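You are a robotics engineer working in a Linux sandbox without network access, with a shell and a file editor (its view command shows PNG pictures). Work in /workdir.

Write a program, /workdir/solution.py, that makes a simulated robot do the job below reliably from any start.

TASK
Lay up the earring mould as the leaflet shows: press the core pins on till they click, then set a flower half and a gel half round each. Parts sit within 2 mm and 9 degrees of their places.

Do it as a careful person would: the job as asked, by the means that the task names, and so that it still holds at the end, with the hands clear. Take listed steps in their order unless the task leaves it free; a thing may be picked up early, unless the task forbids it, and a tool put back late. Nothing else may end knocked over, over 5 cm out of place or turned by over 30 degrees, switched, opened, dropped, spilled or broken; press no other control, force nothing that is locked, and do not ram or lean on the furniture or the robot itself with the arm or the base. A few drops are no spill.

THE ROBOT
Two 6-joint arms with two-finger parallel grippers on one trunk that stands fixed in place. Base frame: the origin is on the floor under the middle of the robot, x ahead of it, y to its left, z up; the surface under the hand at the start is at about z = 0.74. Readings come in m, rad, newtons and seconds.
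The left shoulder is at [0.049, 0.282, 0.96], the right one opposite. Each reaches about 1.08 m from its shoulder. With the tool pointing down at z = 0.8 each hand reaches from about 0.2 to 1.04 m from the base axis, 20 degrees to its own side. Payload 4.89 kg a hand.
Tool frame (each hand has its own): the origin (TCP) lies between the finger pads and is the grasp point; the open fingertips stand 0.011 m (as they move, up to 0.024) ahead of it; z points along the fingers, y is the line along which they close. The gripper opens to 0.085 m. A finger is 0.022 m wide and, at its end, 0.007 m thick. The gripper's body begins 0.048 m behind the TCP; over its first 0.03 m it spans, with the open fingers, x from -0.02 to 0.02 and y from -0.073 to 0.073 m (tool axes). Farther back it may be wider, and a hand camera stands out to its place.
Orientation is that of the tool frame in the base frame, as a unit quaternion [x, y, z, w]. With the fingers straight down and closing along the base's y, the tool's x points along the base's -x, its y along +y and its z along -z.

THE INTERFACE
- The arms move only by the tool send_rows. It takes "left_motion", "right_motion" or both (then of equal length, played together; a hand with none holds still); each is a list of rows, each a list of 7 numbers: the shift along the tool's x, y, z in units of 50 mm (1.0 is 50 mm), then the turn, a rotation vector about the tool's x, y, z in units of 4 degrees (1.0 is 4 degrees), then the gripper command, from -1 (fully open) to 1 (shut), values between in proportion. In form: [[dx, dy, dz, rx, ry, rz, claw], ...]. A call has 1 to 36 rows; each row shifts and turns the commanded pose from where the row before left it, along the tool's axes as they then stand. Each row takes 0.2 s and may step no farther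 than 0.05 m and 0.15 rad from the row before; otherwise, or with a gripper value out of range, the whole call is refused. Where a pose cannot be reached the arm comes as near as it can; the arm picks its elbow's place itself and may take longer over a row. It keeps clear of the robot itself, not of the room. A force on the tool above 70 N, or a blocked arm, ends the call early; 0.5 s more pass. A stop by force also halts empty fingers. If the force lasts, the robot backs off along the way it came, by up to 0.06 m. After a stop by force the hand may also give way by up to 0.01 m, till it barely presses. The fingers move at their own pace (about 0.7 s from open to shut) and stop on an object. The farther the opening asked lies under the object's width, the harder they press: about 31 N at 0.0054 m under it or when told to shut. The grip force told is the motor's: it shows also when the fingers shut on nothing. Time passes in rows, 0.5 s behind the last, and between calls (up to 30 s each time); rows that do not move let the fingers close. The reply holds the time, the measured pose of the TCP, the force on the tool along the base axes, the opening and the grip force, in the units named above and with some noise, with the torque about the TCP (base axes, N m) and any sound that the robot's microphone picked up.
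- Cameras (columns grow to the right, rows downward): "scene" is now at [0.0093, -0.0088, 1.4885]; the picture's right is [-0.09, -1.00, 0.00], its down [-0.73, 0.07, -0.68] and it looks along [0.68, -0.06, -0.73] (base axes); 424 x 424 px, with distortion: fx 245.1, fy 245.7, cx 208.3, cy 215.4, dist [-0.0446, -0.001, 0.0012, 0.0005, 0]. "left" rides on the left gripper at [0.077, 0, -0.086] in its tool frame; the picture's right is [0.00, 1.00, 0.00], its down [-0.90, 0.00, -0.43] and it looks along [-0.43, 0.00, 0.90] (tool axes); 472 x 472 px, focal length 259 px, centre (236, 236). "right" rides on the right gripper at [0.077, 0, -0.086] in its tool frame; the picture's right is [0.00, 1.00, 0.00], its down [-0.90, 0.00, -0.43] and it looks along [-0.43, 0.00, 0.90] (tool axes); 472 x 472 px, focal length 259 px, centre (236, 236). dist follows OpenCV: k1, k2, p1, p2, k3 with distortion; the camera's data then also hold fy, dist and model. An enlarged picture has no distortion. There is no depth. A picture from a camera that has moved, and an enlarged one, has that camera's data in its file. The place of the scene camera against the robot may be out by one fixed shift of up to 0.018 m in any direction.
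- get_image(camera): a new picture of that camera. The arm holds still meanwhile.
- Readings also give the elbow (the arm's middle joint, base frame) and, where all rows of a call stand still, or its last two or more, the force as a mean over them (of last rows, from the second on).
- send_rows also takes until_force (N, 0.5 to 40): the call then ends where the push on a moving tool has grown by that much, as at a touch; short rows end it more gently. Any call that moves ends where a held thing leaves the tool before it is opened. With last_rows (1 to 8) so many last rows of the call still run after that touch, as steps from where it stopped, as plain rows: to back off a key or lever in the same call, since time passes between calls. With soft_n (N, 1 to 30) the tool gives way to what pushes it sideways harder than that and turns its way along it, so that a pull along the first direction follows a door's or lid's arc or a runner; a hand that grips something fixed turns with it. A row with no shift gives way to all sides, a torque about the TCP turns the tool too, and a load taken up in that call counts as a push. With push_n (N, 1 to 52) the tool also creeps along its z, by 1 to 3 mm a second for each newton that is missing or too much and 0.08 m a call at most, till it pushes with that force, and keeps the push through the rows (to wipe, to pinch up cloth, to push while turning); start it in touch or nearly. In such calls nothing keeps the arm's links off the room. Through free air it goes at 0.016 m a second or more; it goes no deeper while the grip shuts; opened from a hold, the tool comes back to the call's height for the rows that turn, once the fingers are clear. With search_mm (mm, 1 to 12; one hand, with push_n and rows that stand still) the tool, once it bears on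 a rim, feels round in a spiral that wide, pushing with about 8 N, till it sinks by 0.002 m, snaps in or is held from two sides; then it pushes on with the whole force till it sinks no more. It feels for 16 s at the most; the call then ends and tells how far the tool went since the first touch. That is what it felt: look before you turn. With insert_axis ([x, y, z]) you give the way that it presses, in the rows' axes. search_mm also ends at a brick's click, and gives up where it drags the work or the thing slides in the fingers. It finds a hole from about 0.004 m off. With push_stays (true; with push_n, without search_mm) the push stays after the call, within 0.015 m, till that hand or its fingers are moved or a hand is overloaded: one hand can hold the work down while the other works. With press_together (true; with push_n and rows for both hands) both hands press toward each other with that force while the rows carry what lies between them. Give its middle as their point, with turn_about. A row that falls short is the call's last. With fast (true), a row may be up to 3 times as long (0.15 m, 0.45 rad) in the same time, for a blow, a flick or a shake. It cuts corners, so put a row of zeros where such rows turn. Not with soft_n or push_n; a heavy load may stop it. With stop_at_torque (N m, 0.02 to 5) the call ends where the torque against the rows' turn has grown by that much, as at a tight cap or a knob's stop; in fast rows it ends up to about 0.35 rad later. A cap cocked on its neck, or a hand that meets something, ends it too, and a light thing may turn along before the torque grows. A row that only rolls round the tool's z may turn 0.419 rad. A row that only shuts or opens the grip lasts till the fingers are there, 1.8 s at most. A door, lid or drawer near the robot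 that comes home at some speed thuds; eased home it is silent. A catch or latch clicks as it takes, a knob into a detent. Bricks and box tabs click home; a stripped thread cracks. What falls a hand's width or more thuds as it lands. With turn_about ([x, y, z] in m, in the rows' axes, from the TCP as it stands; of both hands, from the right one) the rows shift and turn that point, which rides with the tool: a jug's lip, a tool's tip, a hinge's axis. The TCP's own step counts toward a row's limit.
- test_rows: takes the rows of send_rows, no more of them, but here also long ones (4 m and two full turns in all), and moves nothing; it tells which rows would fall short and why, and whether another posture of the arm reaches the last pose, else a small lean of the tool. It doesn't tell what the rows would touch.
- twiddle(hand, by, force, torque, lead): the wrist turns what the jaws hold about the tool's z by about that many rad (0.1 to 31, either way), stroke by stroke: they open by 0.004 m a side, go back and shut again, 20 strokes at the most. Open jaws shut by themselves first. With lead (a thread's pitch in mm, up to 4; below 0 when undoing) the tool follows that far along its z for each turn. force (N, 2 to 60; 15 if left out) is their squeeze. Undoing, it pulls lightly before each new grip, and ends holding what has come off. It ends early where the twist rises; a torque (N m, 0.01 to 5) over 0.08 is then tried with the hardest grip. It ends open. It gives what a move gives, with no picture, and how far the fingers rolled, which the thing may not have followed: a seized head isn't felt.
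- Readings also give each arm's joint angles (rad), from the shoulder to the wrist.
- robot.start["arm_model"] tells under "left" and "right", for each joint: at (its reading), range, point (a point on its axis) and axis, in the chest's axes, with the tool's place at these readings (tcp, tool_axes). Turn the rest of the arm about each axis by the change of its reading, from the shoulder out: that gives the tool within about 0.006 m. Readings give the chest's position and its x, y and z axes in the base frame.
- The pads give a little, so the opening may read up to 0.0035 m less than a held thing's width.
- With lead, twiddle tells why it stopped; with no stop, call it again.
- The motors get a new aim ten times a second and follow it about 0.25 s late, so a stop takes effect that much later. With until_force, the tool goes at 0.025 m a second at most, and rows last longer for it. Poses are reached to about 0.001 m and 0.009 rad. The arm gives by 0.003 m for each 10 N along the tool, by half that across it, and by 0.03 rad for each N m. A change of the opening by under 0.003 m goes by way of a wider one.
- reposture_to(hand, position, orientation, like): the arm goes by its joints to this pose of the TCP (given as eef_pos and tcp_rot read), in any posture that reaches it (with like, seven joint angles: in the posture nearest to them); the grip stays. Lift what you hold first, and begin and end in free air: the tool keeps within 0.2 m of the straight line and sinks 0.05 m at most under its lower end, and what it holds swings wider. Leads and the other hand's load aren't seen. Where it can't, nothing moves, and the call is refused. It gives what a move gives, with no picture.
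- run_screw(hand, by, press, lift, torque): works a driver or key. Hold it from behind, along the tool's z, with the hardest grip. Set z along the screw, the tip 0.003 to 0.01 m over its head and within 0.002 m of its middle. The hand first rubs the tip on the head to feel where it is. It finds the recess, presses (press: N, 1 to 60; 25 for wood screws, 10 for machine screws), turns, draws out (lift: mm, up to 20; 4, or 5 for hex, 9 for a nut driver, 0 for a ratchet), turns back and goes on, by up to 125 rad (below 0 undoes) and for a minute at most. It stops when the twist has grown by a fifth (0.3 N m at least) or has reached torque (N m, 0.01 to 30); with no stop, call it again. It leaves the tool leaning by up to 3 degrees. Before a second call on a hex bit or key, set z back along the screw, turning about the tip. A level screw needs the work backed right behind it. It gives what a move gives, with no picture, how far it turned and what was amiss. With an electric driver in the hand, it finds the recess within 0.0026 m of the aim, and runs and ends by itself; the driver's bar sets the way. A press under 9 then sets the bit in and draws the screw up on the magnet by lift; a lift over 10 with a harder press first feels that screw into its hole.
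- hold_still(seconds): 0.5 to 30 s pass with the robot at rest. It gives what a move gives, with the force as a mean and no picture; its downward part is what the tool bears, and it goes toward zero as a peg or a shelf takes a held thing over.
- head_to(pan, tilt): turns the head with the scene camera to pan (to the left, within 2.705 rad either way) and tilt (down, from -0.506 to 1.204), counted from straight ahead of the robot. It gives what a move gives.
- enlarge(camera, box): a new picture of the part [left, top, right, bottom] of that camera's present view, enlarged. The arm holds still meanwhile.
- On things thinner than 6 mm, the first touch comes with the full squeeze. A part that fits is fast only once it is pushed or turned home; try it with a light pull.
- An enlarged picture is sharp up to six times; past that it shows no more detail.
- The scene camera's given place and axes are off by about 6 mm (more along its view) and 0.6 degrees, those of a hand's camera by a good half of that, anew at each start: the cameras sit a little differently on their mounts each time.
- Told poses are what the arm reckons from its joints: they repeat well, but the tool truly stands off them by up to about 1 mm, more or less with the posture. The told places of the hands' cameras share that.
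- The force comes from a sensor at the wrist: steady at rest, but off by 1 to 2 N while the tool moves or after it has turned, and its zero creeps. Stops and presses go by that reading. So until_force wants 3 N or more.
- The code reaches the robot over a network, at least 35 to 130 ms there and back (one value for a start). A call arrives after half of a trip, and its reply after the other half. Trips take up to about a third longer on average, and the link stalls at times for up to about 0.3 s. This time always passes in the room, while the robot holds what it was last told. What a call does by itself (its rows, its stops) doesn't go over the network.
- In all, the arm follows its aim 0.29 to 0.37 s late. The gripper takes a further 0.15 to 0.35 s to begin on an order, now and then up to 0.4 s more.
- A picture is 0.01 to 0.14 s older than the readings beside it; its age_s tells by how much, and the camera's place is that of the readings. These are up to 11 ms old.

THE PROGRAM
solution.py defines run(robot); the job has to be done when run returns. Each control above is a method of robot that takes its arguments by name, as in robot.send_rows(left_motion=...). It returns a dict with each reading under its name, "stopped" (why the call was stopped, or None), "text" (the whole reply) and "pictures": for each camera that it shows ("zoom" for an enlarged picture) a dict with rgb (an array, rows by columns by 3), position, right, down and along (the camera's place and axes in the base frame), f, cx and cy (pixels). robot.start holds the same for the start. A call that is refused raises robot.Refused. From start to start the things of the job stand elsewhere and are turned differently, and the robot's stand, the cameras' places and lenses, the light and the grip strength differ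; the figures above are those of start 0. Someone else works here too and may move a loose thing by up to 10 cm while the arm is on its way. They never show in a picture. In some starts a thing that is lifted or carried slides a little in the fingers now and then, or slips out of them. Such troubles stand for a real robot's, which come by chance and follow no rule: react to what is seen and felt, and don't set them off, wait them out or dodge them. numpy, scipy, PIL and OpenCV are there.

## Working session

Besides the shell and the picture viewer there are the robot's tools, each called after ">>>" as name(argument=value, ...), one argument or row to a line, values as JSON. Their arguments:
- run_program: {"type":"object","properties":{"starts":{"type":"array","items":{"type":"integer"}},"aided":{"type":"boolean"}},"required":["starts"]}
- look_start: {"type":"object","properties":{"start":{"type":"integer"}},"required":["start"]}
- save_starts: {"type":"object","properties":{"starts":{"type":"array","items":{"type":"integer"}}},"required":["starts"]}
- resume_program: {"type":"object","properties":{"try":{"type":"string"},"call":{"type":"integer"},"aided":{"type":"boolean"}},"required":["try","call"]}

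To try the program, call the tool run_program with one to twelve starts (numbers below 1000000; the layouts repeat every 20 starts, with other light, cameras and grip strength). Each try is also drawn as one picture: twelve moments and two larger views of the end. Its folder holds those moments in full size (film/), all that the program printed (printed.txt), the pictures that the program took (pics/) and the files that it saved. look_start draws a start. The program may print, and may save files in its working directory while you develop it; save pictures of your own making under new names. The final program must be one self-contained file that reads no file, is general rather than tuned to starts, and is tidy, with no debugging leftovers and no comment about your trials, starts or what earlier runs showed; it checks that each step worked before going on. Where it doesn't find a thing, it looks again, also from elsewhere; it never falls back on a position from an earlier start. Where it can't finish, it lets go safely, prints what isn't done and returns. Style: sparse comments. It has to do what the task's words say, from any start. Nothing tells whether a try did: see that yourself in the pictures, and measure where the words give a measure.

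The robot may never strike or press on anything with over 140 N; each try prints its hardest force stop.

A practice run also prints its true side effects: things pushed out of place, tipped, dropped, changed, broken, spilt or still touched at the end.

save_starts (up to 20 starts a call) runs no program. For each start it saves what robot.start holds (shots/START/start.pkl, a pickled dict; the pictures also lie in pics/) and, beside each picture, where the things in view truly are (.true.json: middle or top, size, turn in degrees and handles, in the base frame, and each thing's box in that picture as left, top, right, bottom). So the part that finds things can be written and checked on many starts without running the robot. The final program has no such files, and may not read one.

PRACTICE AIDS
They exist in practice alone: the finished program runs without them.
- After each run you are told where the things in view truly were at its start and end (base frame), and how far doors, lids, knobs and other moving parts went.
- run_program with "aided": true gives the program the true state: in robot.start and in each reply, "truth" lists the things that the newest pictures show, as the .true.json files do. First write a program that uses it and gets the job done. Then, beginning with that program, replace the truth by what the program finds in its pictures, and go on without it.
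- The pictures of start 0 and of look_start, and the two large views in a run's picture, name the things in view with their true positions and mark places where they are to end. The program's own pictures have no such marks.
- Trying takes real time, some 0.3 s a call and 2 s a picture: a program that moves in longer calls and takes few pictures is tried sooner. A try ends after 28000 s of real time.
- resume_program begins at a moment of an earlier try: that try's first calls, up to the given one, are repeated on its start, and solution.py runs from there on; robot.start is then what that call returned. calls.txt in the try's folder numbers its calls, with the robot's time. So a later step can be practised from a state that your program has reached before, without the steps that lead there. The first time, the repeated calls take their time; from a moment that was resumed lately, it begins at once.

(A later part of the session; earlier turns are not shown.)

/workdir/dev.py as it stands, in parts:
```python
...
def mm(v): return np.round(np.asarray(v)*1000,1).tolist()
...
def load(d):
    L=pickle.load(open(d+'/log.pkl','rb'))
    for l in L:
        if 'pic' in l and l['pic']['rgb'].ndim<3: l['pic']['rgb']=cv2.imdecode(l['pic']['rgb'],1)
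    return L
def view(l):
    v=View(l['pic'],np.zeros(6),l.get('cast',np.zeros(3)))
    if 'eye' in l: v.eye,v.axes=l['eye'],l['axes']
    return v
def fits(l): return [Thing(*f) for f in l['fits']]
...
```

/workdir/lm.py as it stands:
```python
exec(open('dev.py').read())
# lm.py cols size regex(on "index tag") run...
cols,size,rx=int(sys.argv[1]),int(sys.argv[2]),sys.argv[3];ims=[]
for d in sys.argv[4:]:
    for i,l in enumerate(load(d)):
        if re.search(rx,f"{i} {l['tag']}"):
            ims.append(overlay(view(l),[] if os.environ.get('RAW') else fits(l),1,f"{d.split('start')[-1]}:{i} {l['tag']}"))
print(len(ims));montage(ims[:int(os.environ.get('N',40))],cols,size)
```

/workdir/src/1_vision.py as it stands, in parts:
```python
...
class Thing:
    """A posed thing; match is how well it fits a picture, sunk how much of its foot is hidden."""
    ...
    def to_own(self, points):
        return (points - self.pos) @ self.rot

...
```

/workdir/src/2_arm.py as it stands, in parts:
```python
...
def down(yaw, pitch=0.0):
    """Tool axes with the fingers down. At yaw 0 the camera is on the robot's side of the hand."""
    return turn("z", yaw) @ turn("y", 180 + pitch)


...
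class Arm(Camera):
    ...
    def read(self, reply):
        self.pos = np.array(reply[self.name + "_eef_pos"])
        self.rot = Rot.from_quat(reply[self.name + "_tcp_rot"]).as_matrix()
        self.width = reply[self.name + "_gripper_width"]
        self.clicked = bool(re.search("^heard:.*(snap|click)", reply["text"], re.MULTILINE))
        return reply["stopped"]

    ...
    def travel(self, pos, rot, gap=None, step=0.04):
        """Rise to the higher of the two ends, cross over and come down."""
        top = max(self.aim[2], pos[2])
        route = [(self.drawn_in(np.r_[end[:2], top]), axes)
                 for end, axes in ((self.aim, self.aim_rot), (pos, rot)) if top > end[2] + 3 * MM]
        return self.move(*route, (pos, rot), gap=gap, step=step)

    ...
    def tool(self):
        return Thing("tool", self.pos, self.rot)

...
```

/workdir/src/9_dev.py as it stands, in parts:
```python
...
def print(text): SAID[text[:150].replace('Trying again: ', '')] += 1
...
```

```bash
cd /workdir && cat > t10.py <<'E'
exec(open('dev.py').read())
for d in sys.argv[1:]:
    L=load(d); last=None
    for line in open(d+'/out.txt'):
        m=re.match(r'  #\d+ t\S+ ([lr]) \S+ (\[.*?\]) (\[.*?\])',line)
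        if m: last=(m[1],np.array(eval(m[2]))/1000,Rot.from_euler('ZYX',eval(m[3]),degrees=True).as_matrix()@down(0),eval(m[3]))
        m=re.match(r'  #\d+ pic (\d+) aim_at',line)
        if m and L[int(m[1])]['fits']:
            l=L[int(m[1])]; T=Thing('t',last[1],last[2]); v=view(l)
            print(m[1],last[0],last[3],mm(T.to_own(np.array(l['pic']['position']))),mm(T.to_own(v.eye)),[ (f.kind,mm(T.to_own(f.pos))) for f in fits(l)])
E
python t10.py runs/014_start1 | head -24; python lm.py 4 380 '^(12|15|36|44|52|56|72|76) ' runs/014_start1; grep -n 'pic' runs/014_start1/out.txt | sed -n 10,30p | tr '\n' ' '
```

```text
16 l [0.2, 0.1, -0.2] [78.1, -0.0, -85.8] [76.6, 0.7, -86.7] [('pin', [-0.8, 0.3, 34.4])]
20 l [0.2, 0.1, -0.2] [77.7, 0.5, -86.1] [76.2, 1.2, -87.0] [('pin', [-1.2, 0.6, 34.9])]
24 l [0.1, 0.2, 0.5] [77.8, 0.3, -86.1] [76.3, 1.0, -87.1] [('pin', [0.1, 0.3, 35.2])]
28 l [-0.5, -0.0, -0.3] [77.7, 0.1, -86.2] [76.2, 0.8, -87.1] [('pin', [-0.5, 0.3, 37.5])]
32 r [-0.1, -0.1, 0.1] [78.1, 0.7, -85.3] [71.5, -0.2, -84.1] [('pin', [-0.8, 0.6, 34.6])]
36 r [-0.1, 0.1, -0.1] [78.1, 0.6, -85.4] [71.5, -0.3, -84.1] [('pin', [-0.9, 0.5, 35.1])]
40 r [0.0, 0.1, 0.2] [78.2, 1.0, -85.2] [71.7, 0.0, -83.9] [('pin', [-0.4, 0.9, 34.7])]
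45 l [90.0, 0.0, 0.2] [76.5, 1.2, -86.0] [75.0, 1.9, -86.9] [('flower', [-3.6, 1.3, 24.5])]
48 l [90.2, 0.0, -0.2] [76.4, 1.1, -86.2] [74.9, 1.8, -87.1] [('flower', [-3.2, 1.3, 27.2])]
52 l [90.4, -0.1, -0.2] [76.6, 0.9, -86.4] [75.1, 1.7, -87.4] [('flower', [-2.7, 1.1, 24.0])]
56 l [90.0, 0.2, -0.2] [76.8, 1.1, -85.8] [75.3, 1.8, -86.8] [('flower', [-2.9, 1.4, 25.4])]
60 l [89.5, -0.1, -0.2] [76.5, 0.9, -86.1] [74.9, 1.7, -87.1] [('flower', [-3.5, 1.3, 26.8])]
63 l [90.2, 0.0, -0.2] [76.6, 1.1, -86.1] [75.1, 1.8, -87.0] [('flower', [-2.9, 1.3, 27.3])]
67 l [-89.8, 0.3, -0.2] [77.0, -1.5, -85.5] [75.4, -0.8, -86.4] [('flower', [-2.6, -0.9, 23.9])]
71 l [-90.1, 0.2, -0.0] [77.2, -0.8, -85.9] [75.7, -0.1, -86.9] [('flower', [-3.4, -0.5, 27.0])]
75 l [-89.8, 0.0, 0.0] [77.2, -0.6, -86.5] [75.7, 0.1, -87.4] [('flower', [-2.4, -0.3, 24.4])]
79 l [-90.0, 0.0, 0.0] [77.1, -1.6, -86.1] [75.6, -0.9, -87.0] [('flower', [-2.7, -1.0, 24.2])]
83 l [-90.4, 0.2, 0.1] [76.9, -1.2, -86.0] [75.4, -0.4, -87.0] [('flower', [-4.0, -1.0, 26.9])]
87 l [-90.2, -0.3, 0.0] [77.0, -1.3, -86.0] [75.5, -0.5, -86.9] [('flower', [-3.9, -0.8, 26.7])]
93 r [89.8, 0.0, 0.2] [77.7, 0.2, -86.0] [71.1, -0.7, -84.7] [('green', [-3.7, -0.2, 24.2])]
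97 r [-89.9, 0.2, 0.0] [78.6, -0.4, -85.3] [72.0, -1.3, -84.1] [('green', [-4.0, -0.4, 25.6])]
101 r [89.8, 0.0, 0.2] [77.6, -0.1, -85.6] [71.0, -1.0, -84.3] [('pink', [-4.4, -0.2, 24.1])]
118 r [89.6, 0.1, -0.2] [77.8, -0.0, -85.2] [71.2, -1.0, -83.9] [('beige', [-4.2, -0.2, 24.6])]
126 r [89.8, 0.0, 0.0] [77.2, 0.0, -85.5] [70.6, -0.9, -84.2] [('beige', [-3.7, -0.0, 27.4])]
8
43:  #23 pic 9 calibrate<use 57:  #33 pic 10 calibrate<use 61:  #36 pic 11 calibrate<use 64:  #38 pic 12 calibrate<use 68:  #41 pic 13 calibrate<use 80:  #48 pic 14 inspect<locate 94:  #56 pic 15 aim_at<press_pin 96:  #57 pic 16 aim_at<press_pin 107:  #63 pic 17 fill<advance 114:  #66 pic 18 inspect<locate 128:  #74 pic 19 aim_at<press_pin 130:  #75 pic 20 aim_at<press_pin 141:  #81 pic 21 fill<advance 148:  #84 pic 22 inspect<locate 162:  #92 pic 23 aim_at<press_pin 164:  #93 pic 24 aim_at<press_pin 173:  #98 pic 25 fill<advance 180:  #101 pic 26 inspect<locate 195:  #110 pic 27 aim_at<press_pin 197:  #111 pic 28 aim_at<press_pin 206:  #116 pic 29 fill<advance 
```

```bash
cd /workdir && tail -42 runs/014_start1/out.txt | cut -c1-170; python - <<'E'
import pickle,numpy as np
from scipy.spatial.transform import Rotation as R
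for s in range(4):
    d=pickle.load(open(f'shots/{s}/start.pkl','rb'))
    for a in ('left','right'):
        print(s,a,np.round((np.array(d['pictures'][a]['position'])-d[a+'_eef_pos'])@R.from_quat(d[a+'_tcp_rot']).as_matrix()*1000,1))
E
```

```text
MISHAP the fingers met something on the way down
  #741 t1246.2 r let_go<clear_hand [491.2, -74.7, 822.1] [91.9, 0.0, -0.2] F [0.4, -0.2, 0.2] w 44.9 0.1  
> fill gel 1 beige@[491.8, -78.6, 757.0] h-88.1 t0.0 m0.69
> locate beige@[491.8, -78.6, 757.0] h-88.1 t0.0 m0.69
  #742 t1247.9 r travel<hover [491.9, -78.7, 821.4] [91.9, 0.0, 0.0] F [0.3, 0.4, 0.8] w 49.5 0.1  
  #743 pic 159 inspect<locate
< find_parts [beige@[492.0, -74.2, 746.7] h-84.5 t0.0 m0.86]
> measure beige@[492.0, -74.2, 746.7] h-84.5 t0.0 m0.86 <<run_path>.View object at 0x7f28c5c03c50>
  #744 t1252.0 r travel<hover [491.9, -74.1, 821.4] [1.9, -0.3, -0.0] F [-0.8, -1.4, 0.6] w 49.5 0.0  
  #745 pic 160 measure<locate
< find_parts [beige@[494.9, -79.0, 750.5] h-89.7 t13.4 m0.80]
< confirm beige@[492.0, -78.6, 757.0] h-87.9 t180.0 m0.66
< confirm beige@[492.0, -78.6, 757.0] h-87.9 t0.0 m0.66
< measure beige@[492.0, -78.6, 757.0] h-87.9 t0.0 m0.66
< locate beige@[492.0, -78.6, 757.0] h-87.9 t0.0 m0.66
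  grip [492.3, -86.1, 755.8] 92 [32.1, 43.2] 2.0
  #746 t1259.0 r travel<hover [491.7, -85.4, 822.4] [92.1, -0.0, 0.2] F [0.0, 0.2, 0.2] w 43.6 0.0  
  #747 t1261.8 r take<fill [492.1, -85.3, 781.5] [92.1, 0.0, -0.2] F [-0.1, 0.0, 1.8] w 43.6 0.2 {'until_force': 5} ["stopped in row 9 (right hand): the force on the tool
MISHAP the fingers met something on the way down
  #748 t1262.9 r let_go<clear_hand [491.9, -85.7, 822.7] [92.1, -0.1, 0.1] F [0.2, -0.2, -0.3] w 43.6 0.0  
> fill gel 1 beige@[492.0, -78.6, 757.0] h-87.9 t0.0 m0.66
> locate beige@[492.0, -78.6, 757.0] h-87.9 t0.0 m0.66
  #749 t1264.5 r travel<hover [491.5, -79.5, 821.3] [62.4, 0.0, 0.0] F [-0.2, -1.0, -0.2] w 49.5 0.0  
  #750 pic 161 inspect<locate
< find_parts [beige@[493.9, -75.0, 747.8] h-73.7 t52.2 m0.91]
> measure beige@[493.9, -75.0, 747.8] h-73.7 t52.2 m0.91 <<run_path>.View object at 0x7f28c5c03c50>
  #751 t1269.2 r travel<hover [493.8, -75.4, 821.3] [-27.7, 0.1, -0.0] F [-1.1, -1.4, 0.0] w 49.5 0.1  
  #752 pic 162 measure<locate
< find_parts [beige@[492.2, -78.8, 756.0] h-89.4 t0.0 m0.80]
< confirm beige@[491.7, -78.5, 757.3] h-89.4 t180.0 m0.74
< confirm beige@[491.7, -78.5, 757.3] h-89.4 t180.0 m0.74
< measure beige@[491.7, -78.5, 757.3] h-89.4 t180.0 m0.74
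< locate beige@[491.7, -78.5, 757.3] h-89.4 t180.0 m0.74
  grip [477.5, -68.4, 756.0] -59 [10.8, 21.1] 2.2
  #753 t1273.3 r travel<hover [493.5, -75.2, 824.5] [-27.5, 0.1, -0.0] F [-0.8, -1.6, -0.2] w 20.9 0.1  
  #754 t1274.8 r travel<hover [477.4, -68.7, 824.5] [-59.6, 0.0, 0.0] F [-1.4, -2.2, 0.2] w 20.9 0.1  
  #755 t1276.9 r take<fill [478.2, -68.3, 800.3] [-59.5, -0.1, -0.1] F [-0.5, 0.3, 2.1] w 20.9 0.0 {'until_force': 5} ['heard: snap', "stopped in row 7 (right hand): the 
MISHAP the fingers met something on the way down
  #756 t1278.0 r let_go<clear_hand [477.6, -68.4, 824.6] [-59.5, 0.1, -0.1] F [0.4, 0.4, -0.2] w 20.9 0.0  
  #757 t1280.0 r travel<park [477.3, -69.2, 1059.7] [-59.5, 0.1, -0.1] F [-0.1, 0.6, -0.6] w 20.9 0.1  
  #758 t1282.9 r travel<park [499.7, -484.2, 1057.9] [0.2, -0.0, 0.5] F [0.7, 1.4, 0.1] w 20.9 0.0  
cpu 217.370215178
0 left [ 76.3   0.2 -86.1]
0 right [ 77.   -0.8 -86.2]
1 left [ 77.9   0.4 -86. ]
1 right [ 78.    0.9 -85.5]
2 left [ 77.7   0.6 -86.1]
2 right [ 76.6   0.7 -86.1]
3 left [ 75.9   0.2 -86. ]
3 right [ 77.3  -0.8 -85.9]
```

```bash
cd /workdir && python lm.py 4 380 '^(101|102|103|104|105|106|107|108|118|119|120|121) ' runs/014_start1
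```

```text
12
```

View /workdir/m.png

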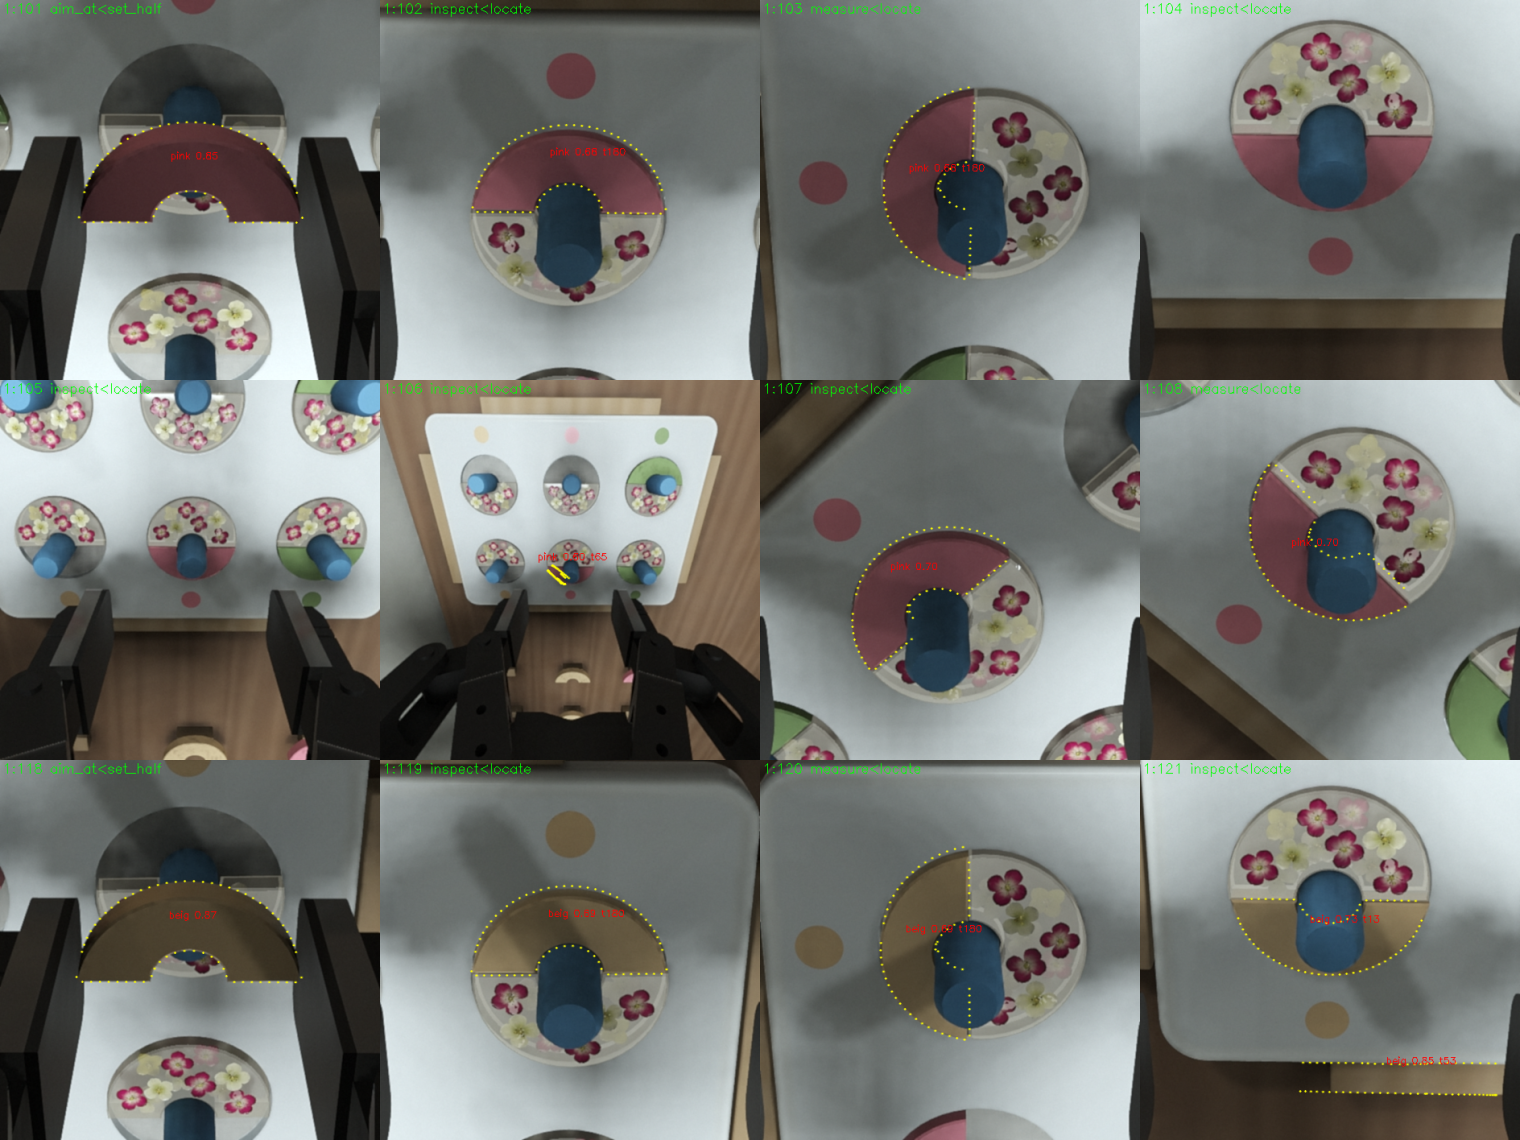

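```bash
cd /workdir && for r in 1 5; do grep -n -B9 -A7 '^> set_aside' runs/014_start$r/out.txt | grep -E 'grip|take|carry|put_down|set_aside|locate' | cut -c1-150 | tail -22; echo; done
```

```text
1249-  #675 t1106.1 r take<fill [662.6, -94.0, 797.6] [71.8, 0.4, 0.7] F [-2.7, 1.4, -4.0] w 10.8 41.5  
1250:> set_aside
1251-  #676 t1107.0 r travel<carry [663.3, -94.3, 819.3] [71.8, 0.3, 0.2] F [-0.3, 0.1, -2.6] w 10.8 42.3  
1252-  #677 t1109.1 r travel<carry [508.0, -58.2, 817.2] [71.8, -0.1, -0.4] F [-0.2, -0.1, -2.7] w 10.8 41.4  
1253-  #678 t1110.5 r put_down<set_aside [508.5, -58.4, 785.5] [71.8, -0.2, -0.9] F [-2.5, -1.4, 10.6] w 10.8 42.0  ['heard: pop']
1254-  #679 t1111.5 r lower<put_down [508.7, -58.1, 786.3] [71.8, -0.2, -1.1] F [-0.1, 0.3, 0.5] w 10.8 42.1 {'until_force': 3} ["stopped in row 2 (ri
1255-  #680 t1113.3 r grip<let_go [508.7, -58.1, 785.9] [71.7, -0.1, -0.6] F [-0.6, 0.5, 0.7] w 17.2 0.0  
1256-  #681 t1114.2 r let_go<put_down [508.4, -58.3, 823.6] [71.7, -0.1, -0.6] F [-0.1, -0.1, -0.7] w 17.6 0.0  
1257-< set_aside None
1330-< locate beige@[500.7, -75.2, 757.0] h-89.1 t174.1 m0.74
1331-  grip [486.5, -65.2, 754.3] -59 [11.1, 21.5] 2.5
1333-  #713 t1188.2 r take<fill [486.6, -64.9, 780.0] [-59.1, 0.3, -0.2] F [0.0, -0.8, 3.3] w 22.0 0.2 {'until_force': 5} 
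1334-  #714 t1189.5 r grip<take [487.1, -64.8, 781.4] [-59.1, -0.2, -0.4] F [-0.5, -0.4, 7.2] w 10.8 42.1  
1335-  #715 t1190.8 r take<fill [487.1, -65.0, 790.8] [-59.1, -0.1, -0.5] F [0.0, -0.3, 0.1] w 10.8 41.8  
1336:> set_aside
1337-  #716 t1191.8 r travel<carry [486.6, -64.6, 816.2] [-59.5, -0.1, -0.2] F [-0.3, -0.3, 0.2] w 10.8 42.0  
1338-  #717 t1192.7 r travel<carry [488.8, -62.2, 815.8] [-59.3, 1.3, -6.4] F [-0.3, -0.2, 0.5] w 10.8 41.9  
1339-  #718 t1194.0 r put_down<set_aside [489.2, -63.4, 781.2] [-59.2, 1.1, -6.2] F [0.0, -0.7, 7.2] w 10.8 42.5  
1340-  #719 t1195.1 r lower<put_down [489.3, -63.2, 781.5] [-59.3, 1.2, -6.3] F [0.2, 0.2, 1.9] w 10.8 42.5 {'until_force': 3} ["stopped in row 2 (rig
1341-  #720 t1196.4 r grip<let_go [489.3, -63.3, 781.6] [-59.3, 1.2, -6.3] F [-0.2, -0.1, 0.4] w 17.6 0.0  
1342-  #721 t1197.5 r let_go<put_down [488.9, -63.2, 824.7] [-59.3, 1.2, -6.3] F [-0.2, -0.1, -0.8] w 17.6 0.1  
1343-< set_aside None

1161-  #624 t949.9 r travel<carry [563.0, -297.3, 812.7] [-89.8, -0.0, 0.2] F [-0.7, -0.5, -0.2] w 34.8 10.3  
1162-  #625 t954.9 r travel<carry [508.8, -104.1, 812.7] [90.2, 0.1, 0.1] F [2.2, -6.8, -2.0] w 34.8 10.5  
1165:> set_aside
1166-  #627 t957.0 r travel<carry [351.3, -117.8, 813.5] [90.0, 0.0, 0.2] F [2.8, -6.1, -2.2] w 34.8 10.7  
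1167-  #628 t958.3 r put_down<set_aside [350.9, -118.6, 778.4] [90.0, 0.0, 0.2] F [0.4, -7.4, 7.4] w 32.4 5.5  ['heard: pop']
1168-  #629 t959.3 r lower<put_down [350.9, -118.6, 778.7] [90.0, 0.0, 0.2] F [0.4, -0.4, 0.5] w 32.1 4.0 {'until_force': 3} ["stopped in row 2 (right
1169-  #630 t960.5 r grip<let_go [350.9, -118.6, 778.7] [90.0, 0.0, 0.2] F [0.0, -0.2, -0.4] w 39.6 0.1  
1170-  #631 t961.6 r let_go<put_down [350.6, -118.4, 822.9] [90.0, 0.4, -0.1] F [0.4, 0.0, -0.8] w 39.6 0.0  
1171-< set_aside None
1538-< locate green@[403.3, -126.2, 755.1] h-89.9 t180.0 m0.78
1539-  grip [403.3, -121.7, 757.3] -90 [34.7, 44.7] 9.2
1541-  #848 t1227.9 r take<fill [403.0, -122.0, 779.8] [-89.9, 0.0, -0.2] F [-0.6, 0.0, 0.2] w 45.3 0.0 {'until_force': 5} 
1542-  #849 t1229.3 r grip<take [403.0, -122.0, 779.8] [-89.9, 0.0, -0.2] F [0.2, 0.2, 0.3] w 34.8 11.3  
1543-  #850 t1230.6 r take<fill [402.6, -122.1, 792.1] [-89.9, 0.0, -0.2] F [-0.2, -0.4, -0.3] w 34.8 11.4  
1544:> set_aside
1545-  #851 t1231.4 r travel<carry [403.3, -121.7, 808.5] [-89.9, 0.0, -0.2] F [-0.4, -0.2, -0.3] w 34.8 10.6  
1546-  #852 t1233.9 r travel<carry [194.7, -134.1, 808.6] [-89.9, 0.1, -0.1] F [0.2, -0.3, -0.8] w 34.8 11.2  ["right hand out of reach, approached as
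1548:> set_aside
1549-  #853 t1234.7 r travel<carry [194.8, -134.1, 808.7] [-89.9, 0.0, -0.2] F [0.9, -0.2, -0.6] w 34.8 11.0  ["right hand out of reach, approached as
1550-  #854 t1236.0 r grip<let_go [194.8, -134.1, 808.7] [-89.9, 0.0, -0.2] F [0.6, -0.1, -0.3] w 41.7 0.1  
1553-> locate beige@[351.1, -113.4, 759.7] h-98.9 t0.0 m0.82
1555-  #857 pic 181 inspect<locate
```

```bash
cd /workdir && sed -n 1040,1168p runs/014_start5/out.txt | grep -vE 'pic |find_parts|confirm|measure|> locate|hover' | cut -c1-175
```

```text
< locate pink@[561.0, -109.6, 762.3] h-89.6 t180.0 m0.66
  grip [561.0, -114.1, 764.2] -90 [34.0, 44.7] 10.6
  #570 t836.6 r take<fill [561.1, -113.9, 787.6] [-89.4, -0.2, -0.0] F [0.0, 0.0, 0.5] w 44.7 0.0 {'until_force': 5} 
  #571 t837.8 r grip<take [561.2, -113.9, 788.5] [-89.4, 0.0, 0.0] F [-0.1, 0.8, 3.2] w 28.8 0.0  
  #572 t839.1 r grip<take [561.0, -114.5, 787.4] [-89.4, 0.0, 0.0] F [0.1, 0.1, 0.9] w 44.7 0.1  
MISHAP the fingers did not close on the pink part
  #573 t839.9 r let_go<clear_hand [560.4, -114.5, 822.8] [-89.4, -0.0, 0.2] F [-0.4, -0.8, -0.3] w 44.7 0.0  
> fill gel 3 pink@[561.0, -109.6, 762.3] h-89.6 t180.0 m0.66
< locate pink@[562.3, -109.5, 762.8] h-85.8 t6.8 m0.71
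  grip [560.8, -102.2, 764.2] -56 [20.9, 41.4] 13.3
  #587 t869.9 r take<fill [560.9, -102.1, 787.9] [-55.9, -0.3, 0.0] F [0.4, 0.2, 1.0] w 41.7 0.1 {'until_force': 5} 
  #588 t872.0 r grip<take [560.5, -102.4, 789.5] [-55.9, -0.3, 0.0] F [-1.6, -0.3, 4.7] w 10.8 25.8  
  #589 t873.2 r take<fill [560.8, -102.2, 798.9] [-56.5, 0.0, 0.0] F [-0.2, 0.4, -2.4] w 10.8 25.7  
> set_aside
  #590 t874.1 r travel<carry [561.2, -102.2, 819.2] [-56.5, 0.0, 0.0] F [0.5, 0.6, -3.2] w 10.8 25.4  
  #591 t876.5 r travel<carry [347.5, -118.9, 818.5] [-56.4, 3.8, 5.5] F [0.5, -0.4, -2.8] w 10.8 26.2  
  #592 t877.8 r put_down<set_aside [348.0, -118.9, 781.8] [-56.4, 3.7, 5.7] F [-1.0, 0.2, 0.5] w 11.1 26.1  ['heard: pop']
  #593 t879.0 r lower<put_down [348.0, -118.8, 780.9] [-56.4, 3.7, 5.7] F [1.2, -0.4, 1.1] w 11.1 26.1 {'until_force': 3} ["stopped in row 3 (right hand): the force on the too
  #594 t880.3 r grip<let_go [348.0, -119.1, 780.5] [-56.4, 3.7, 5.7] F [1.9, -0.2, 1.0] w 17.7 0.1  ['heard: snap']
  #595 t881.3 r let_go<put_down [347.7, -118.2, 824.2] [-56.4, 3.7, 5.7] F [0.4, -0.7, 0.0] w 17.7 0.0  
< set_aside None
< fill None
> fill gel 3 pink@[350.7, -123.0, 753.7] h-86.6 t0.0 m0.00
< locate pink@[349.9, -123.0, 752.8] h-86.5 t14.8 m0.73
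  grip [349.7, -118.7, 749.6] 95 [35.0, 45.0] 0.0
  #602 t898.0 r take<fill [349.9, -118.3, 775.9] [94.5, -0.2, -0.0] F [0.5, -0.3, 0.4] w 44.7 0.1 {'until_force': 5} ["stopped in row 11 (right hand): the force on the tool ch
MISHAP the fingers met something on the way down
  #603 t899.0 r let_go<clear_hand [349.5, -118.5, 822.6] [94.5, -0.2, -0.0] F [0.2, -0.7, -0.1] w 44.7 0.1  
> fill gel 3 pink@[349.9, -123.0, 752.8] h-86.5 t14.8 m0.73
< locate pink@[349.8, -123.0, 752.4] h-87.2 t180.0 m0.72
  grip [349.2, -109.5, 751.2] -87 [34.7, 44.7] 1.0
  #609 t912.4 r take<fill [349.4, -109.3, 776.4] [-87.2, -0.1, 0.1] F [0.7, 0.5, 0.8] w 44.7 0.3 {'until_force': 5} ["stopped in row 10 (right hand): the force on the tool cha
MISHAP the fingers met something on the way down
  #610 t913.4 r let_go<clear_hand [349.3, -109.7, 822.1] [-87.2, -0.1, 0.1] F [0.8, -0.5, 0.1] w 44.7 0.1  
> fill gel 3 pink@[349.8, -123.0, 752.4] h-87.2 t180.0 m0.72
MISHAP the pink part is not where it was
> fill gel 1 beige@[561.1, -290.7, 763.0] h90.1 t0.0 m0.89
< locate beige@[563.9, -292.8, 761.8] h89.8 t0.0 m0.97
  grip [563.9, -297.3, 760.5] -90 [34.7, 44.7] -2.5
  #621 t946.5 r take<fill [563.5, -297.9, 784.1] [-90.4, 0.0, 0.2] F [0.2, 0.0, 0.7] w 44.7 0.0 {'until_force': 5} 
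  #622 t947.8 r grip<take [563.6, -297.9, 784.2] [-89.8, -0.0, 0.2] F [0.8, -0.2, 0.9] w 34.8 10.7  
  #623 t949.0 r take<fill [563.1, -297.4, 796.1] [-89.8, -0.0, 0.2] F [0.6, -0.3, -0.5] w 34.8 11.0  
> set_half gel 1
  #624 t949.9 r travel<carry [563.0, -297.3, 812.7] [-89.8, -0.0, 0.2] F [-0.7, -0.5, -0.2] w 34.8 10.3  
  #625 t954.9 r travel<carry [508.8, -104.1, 812.7] [90.2, 0.1, 0.1] F [2.2, -6.8, -2.0] w 34.8 10.5  
MISHAP the mould is not where it was
> set_aside
  #627 t957.0 r travel<carry [351.3, -117.8, 813.5] [90.0, 0.0, 0.2] F [2.8, -6.1, -2.2] w 34.8 10.7  
  #628 t958.3 r put_down<set_aside [350.9, -118.6, 778.4] [90.0, 0.0, 0.2] F [0.4, -7.4, 7.4] w 32.4 5.5  ['heard: pop']
  #629 t959.3 r lower<put_down [350.9, -118.6, 778.7] [90.0, 0.0, 0.2] F [0.4, -0.4, 0.5] w 32.1 4.0 {'until_force': 3} ["stopped in row 2 (right hand): the force on the tool 
```

```bash
cd /workdir && cat src/1_vision.py src/2_arm.py > solution.py && cat >> solution.py <<'E'

def run(robot):
    np.set_printoptions(suppress=True, precision=2)
    a = Arm(robot, "right")
    for k, (p, yaw) in enumerate((((0.6, -0.1, 0.85), 0), ((0.6, -0.1, 0.85), 90), ((0.65, -0.15, 0.83), -90))):
        a.travel(np.array(p), down(yaw))
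        p0, r0 = a.pos, a.rot
        for i in range(2):
            r = robot.enlarge(camera="right", box=[100, 100, 300, 300])
            if k == i == 0: print([x for x in r if 'right' in x], r["pictures"]["zoom"]["rgb"].shape)
            if "right_eef_pos" in r: a.read(r)
            print((a.pos - p0) * 1000, Rot.from_matrix(a.rot @ r0.T).as_rotvec(degrees=True), a.tool.to_own(np.array(r["pictures"]["zoom"]["position"])) * 1000)
E
```

```text
(no output)
```

>>> run_program(
  starts=[1],
  aided=true,
)

```text
start 1: the program ran to its end; ended at 13 s after 11 calls; force stops 0; side effects: none; picture: runs/015_start1/film.png
truly, at the start (base frame, m): flower half middle [0.645, 0.13, 0.763], turned -90.0 degrees; beige gel half middle [0.713, -0.222, 0.763], turned -90.0 degrees; flower half middle [0.645, 0.06, 0.763], turned -90.0 degrees; beige gel half middle [0.713, -0.292, 0.763], turned -90.0 degrees; flower half middle [0.713, 0.13, 0.763], turned -90.0 degrees; pink gel half middle [0.781, -0.222, 0.763], turned -90.0 degrees; flower half middle [0.713, 0.06, 0.763], turned -90.0 degrees; pink gel half middle [0.781, -0.292, 0.763], turned -90.0 degrees; flower half middle [0.781, 0.13, 0.763], turned -90.0 degrees; green gel half middle [0.645, -0.222, 0.763], turned -90.0 degrees; flower half middle [0.781, 0.06, 0.763], turned -90.0 degrees; green gel half middle [0.645, -0.292, 0.763], turned -90.0 degrees; core pin middle [0.864, 0.049, 0.763], turned -80.0 degrees; core pin middle [0.605, -0.406, 0.763], turned -59.0 degrees; core pin middle [0.874, 0.164, 0.763], turned 124.0 degrees; core pin middle [0.587, 0.076, 0.751], turned 75.0 degrees
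truly, at the end (base frame, m): flower half middle [0.645, 0.13, 0.763], turned -90.0 degrees; beige gel half middle [0.713, -0.222, 0.763], turned -90.0 degrees; flower half middle [0.645, 0.06, 0.763], turned -90.0 degrees; beige gel half middle [0.713, -0.292, 0.763], turned -90.0 degrees; flower half middle [0.713, 0.13, 0.763], turned -90.0 degrees; pink gel half middle [0.781, -0.222, 0.763], turned -90.0 degrees; flower half middle [0.713, 0.06, 0.763], turned -90.0 degrees; pink gel half middle [0.781, -0.292, 0.763], turned -90.0 degrees; flower half middle [0.781, 0.13, 0.763], turned -90.0 degrees; green gel half middle [0.645, -0.222, 0.763], turned -90.0 degrees; flower half middle [0.781, 0.06, 0.763], turned -90.0 degrees; green gel half middle [0.645, -0.292, 0.763], turned -90.0 degrees; core pin middle [0.864, 0.049, 0.763], turned -80.0 degrees; core pin middle [0.587, 0.076, 0.751], turned 75.0 degrees; core pin middle [0.734, -0.263, 0.763], turned -86.0 degrees; earring mould middle [0.71, -0.075, 0.758], turned -90.0 degrees
[] (472, 472, 3)
[0. 0. 0.] [0. 0. 0.] [ 78.27   1.   -85.44]
[0. 0. 0.] [0. 0. 0.] [ 78.37   1.   -85.54]
[0. 0. 0.] [0. 0. 0.] [ 77.38  -0.06 -85.41]
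[0. 0. 0.] [0. 0. 0.] [ 77.38   0.04 -85.41]
[0. 0. 0.] [0. 0. 0.] [ 78.94   0.22 -85.48]
[0. 0. 0.] [0. 0. 0.] [ 79.04   0.12 -85.58]
```

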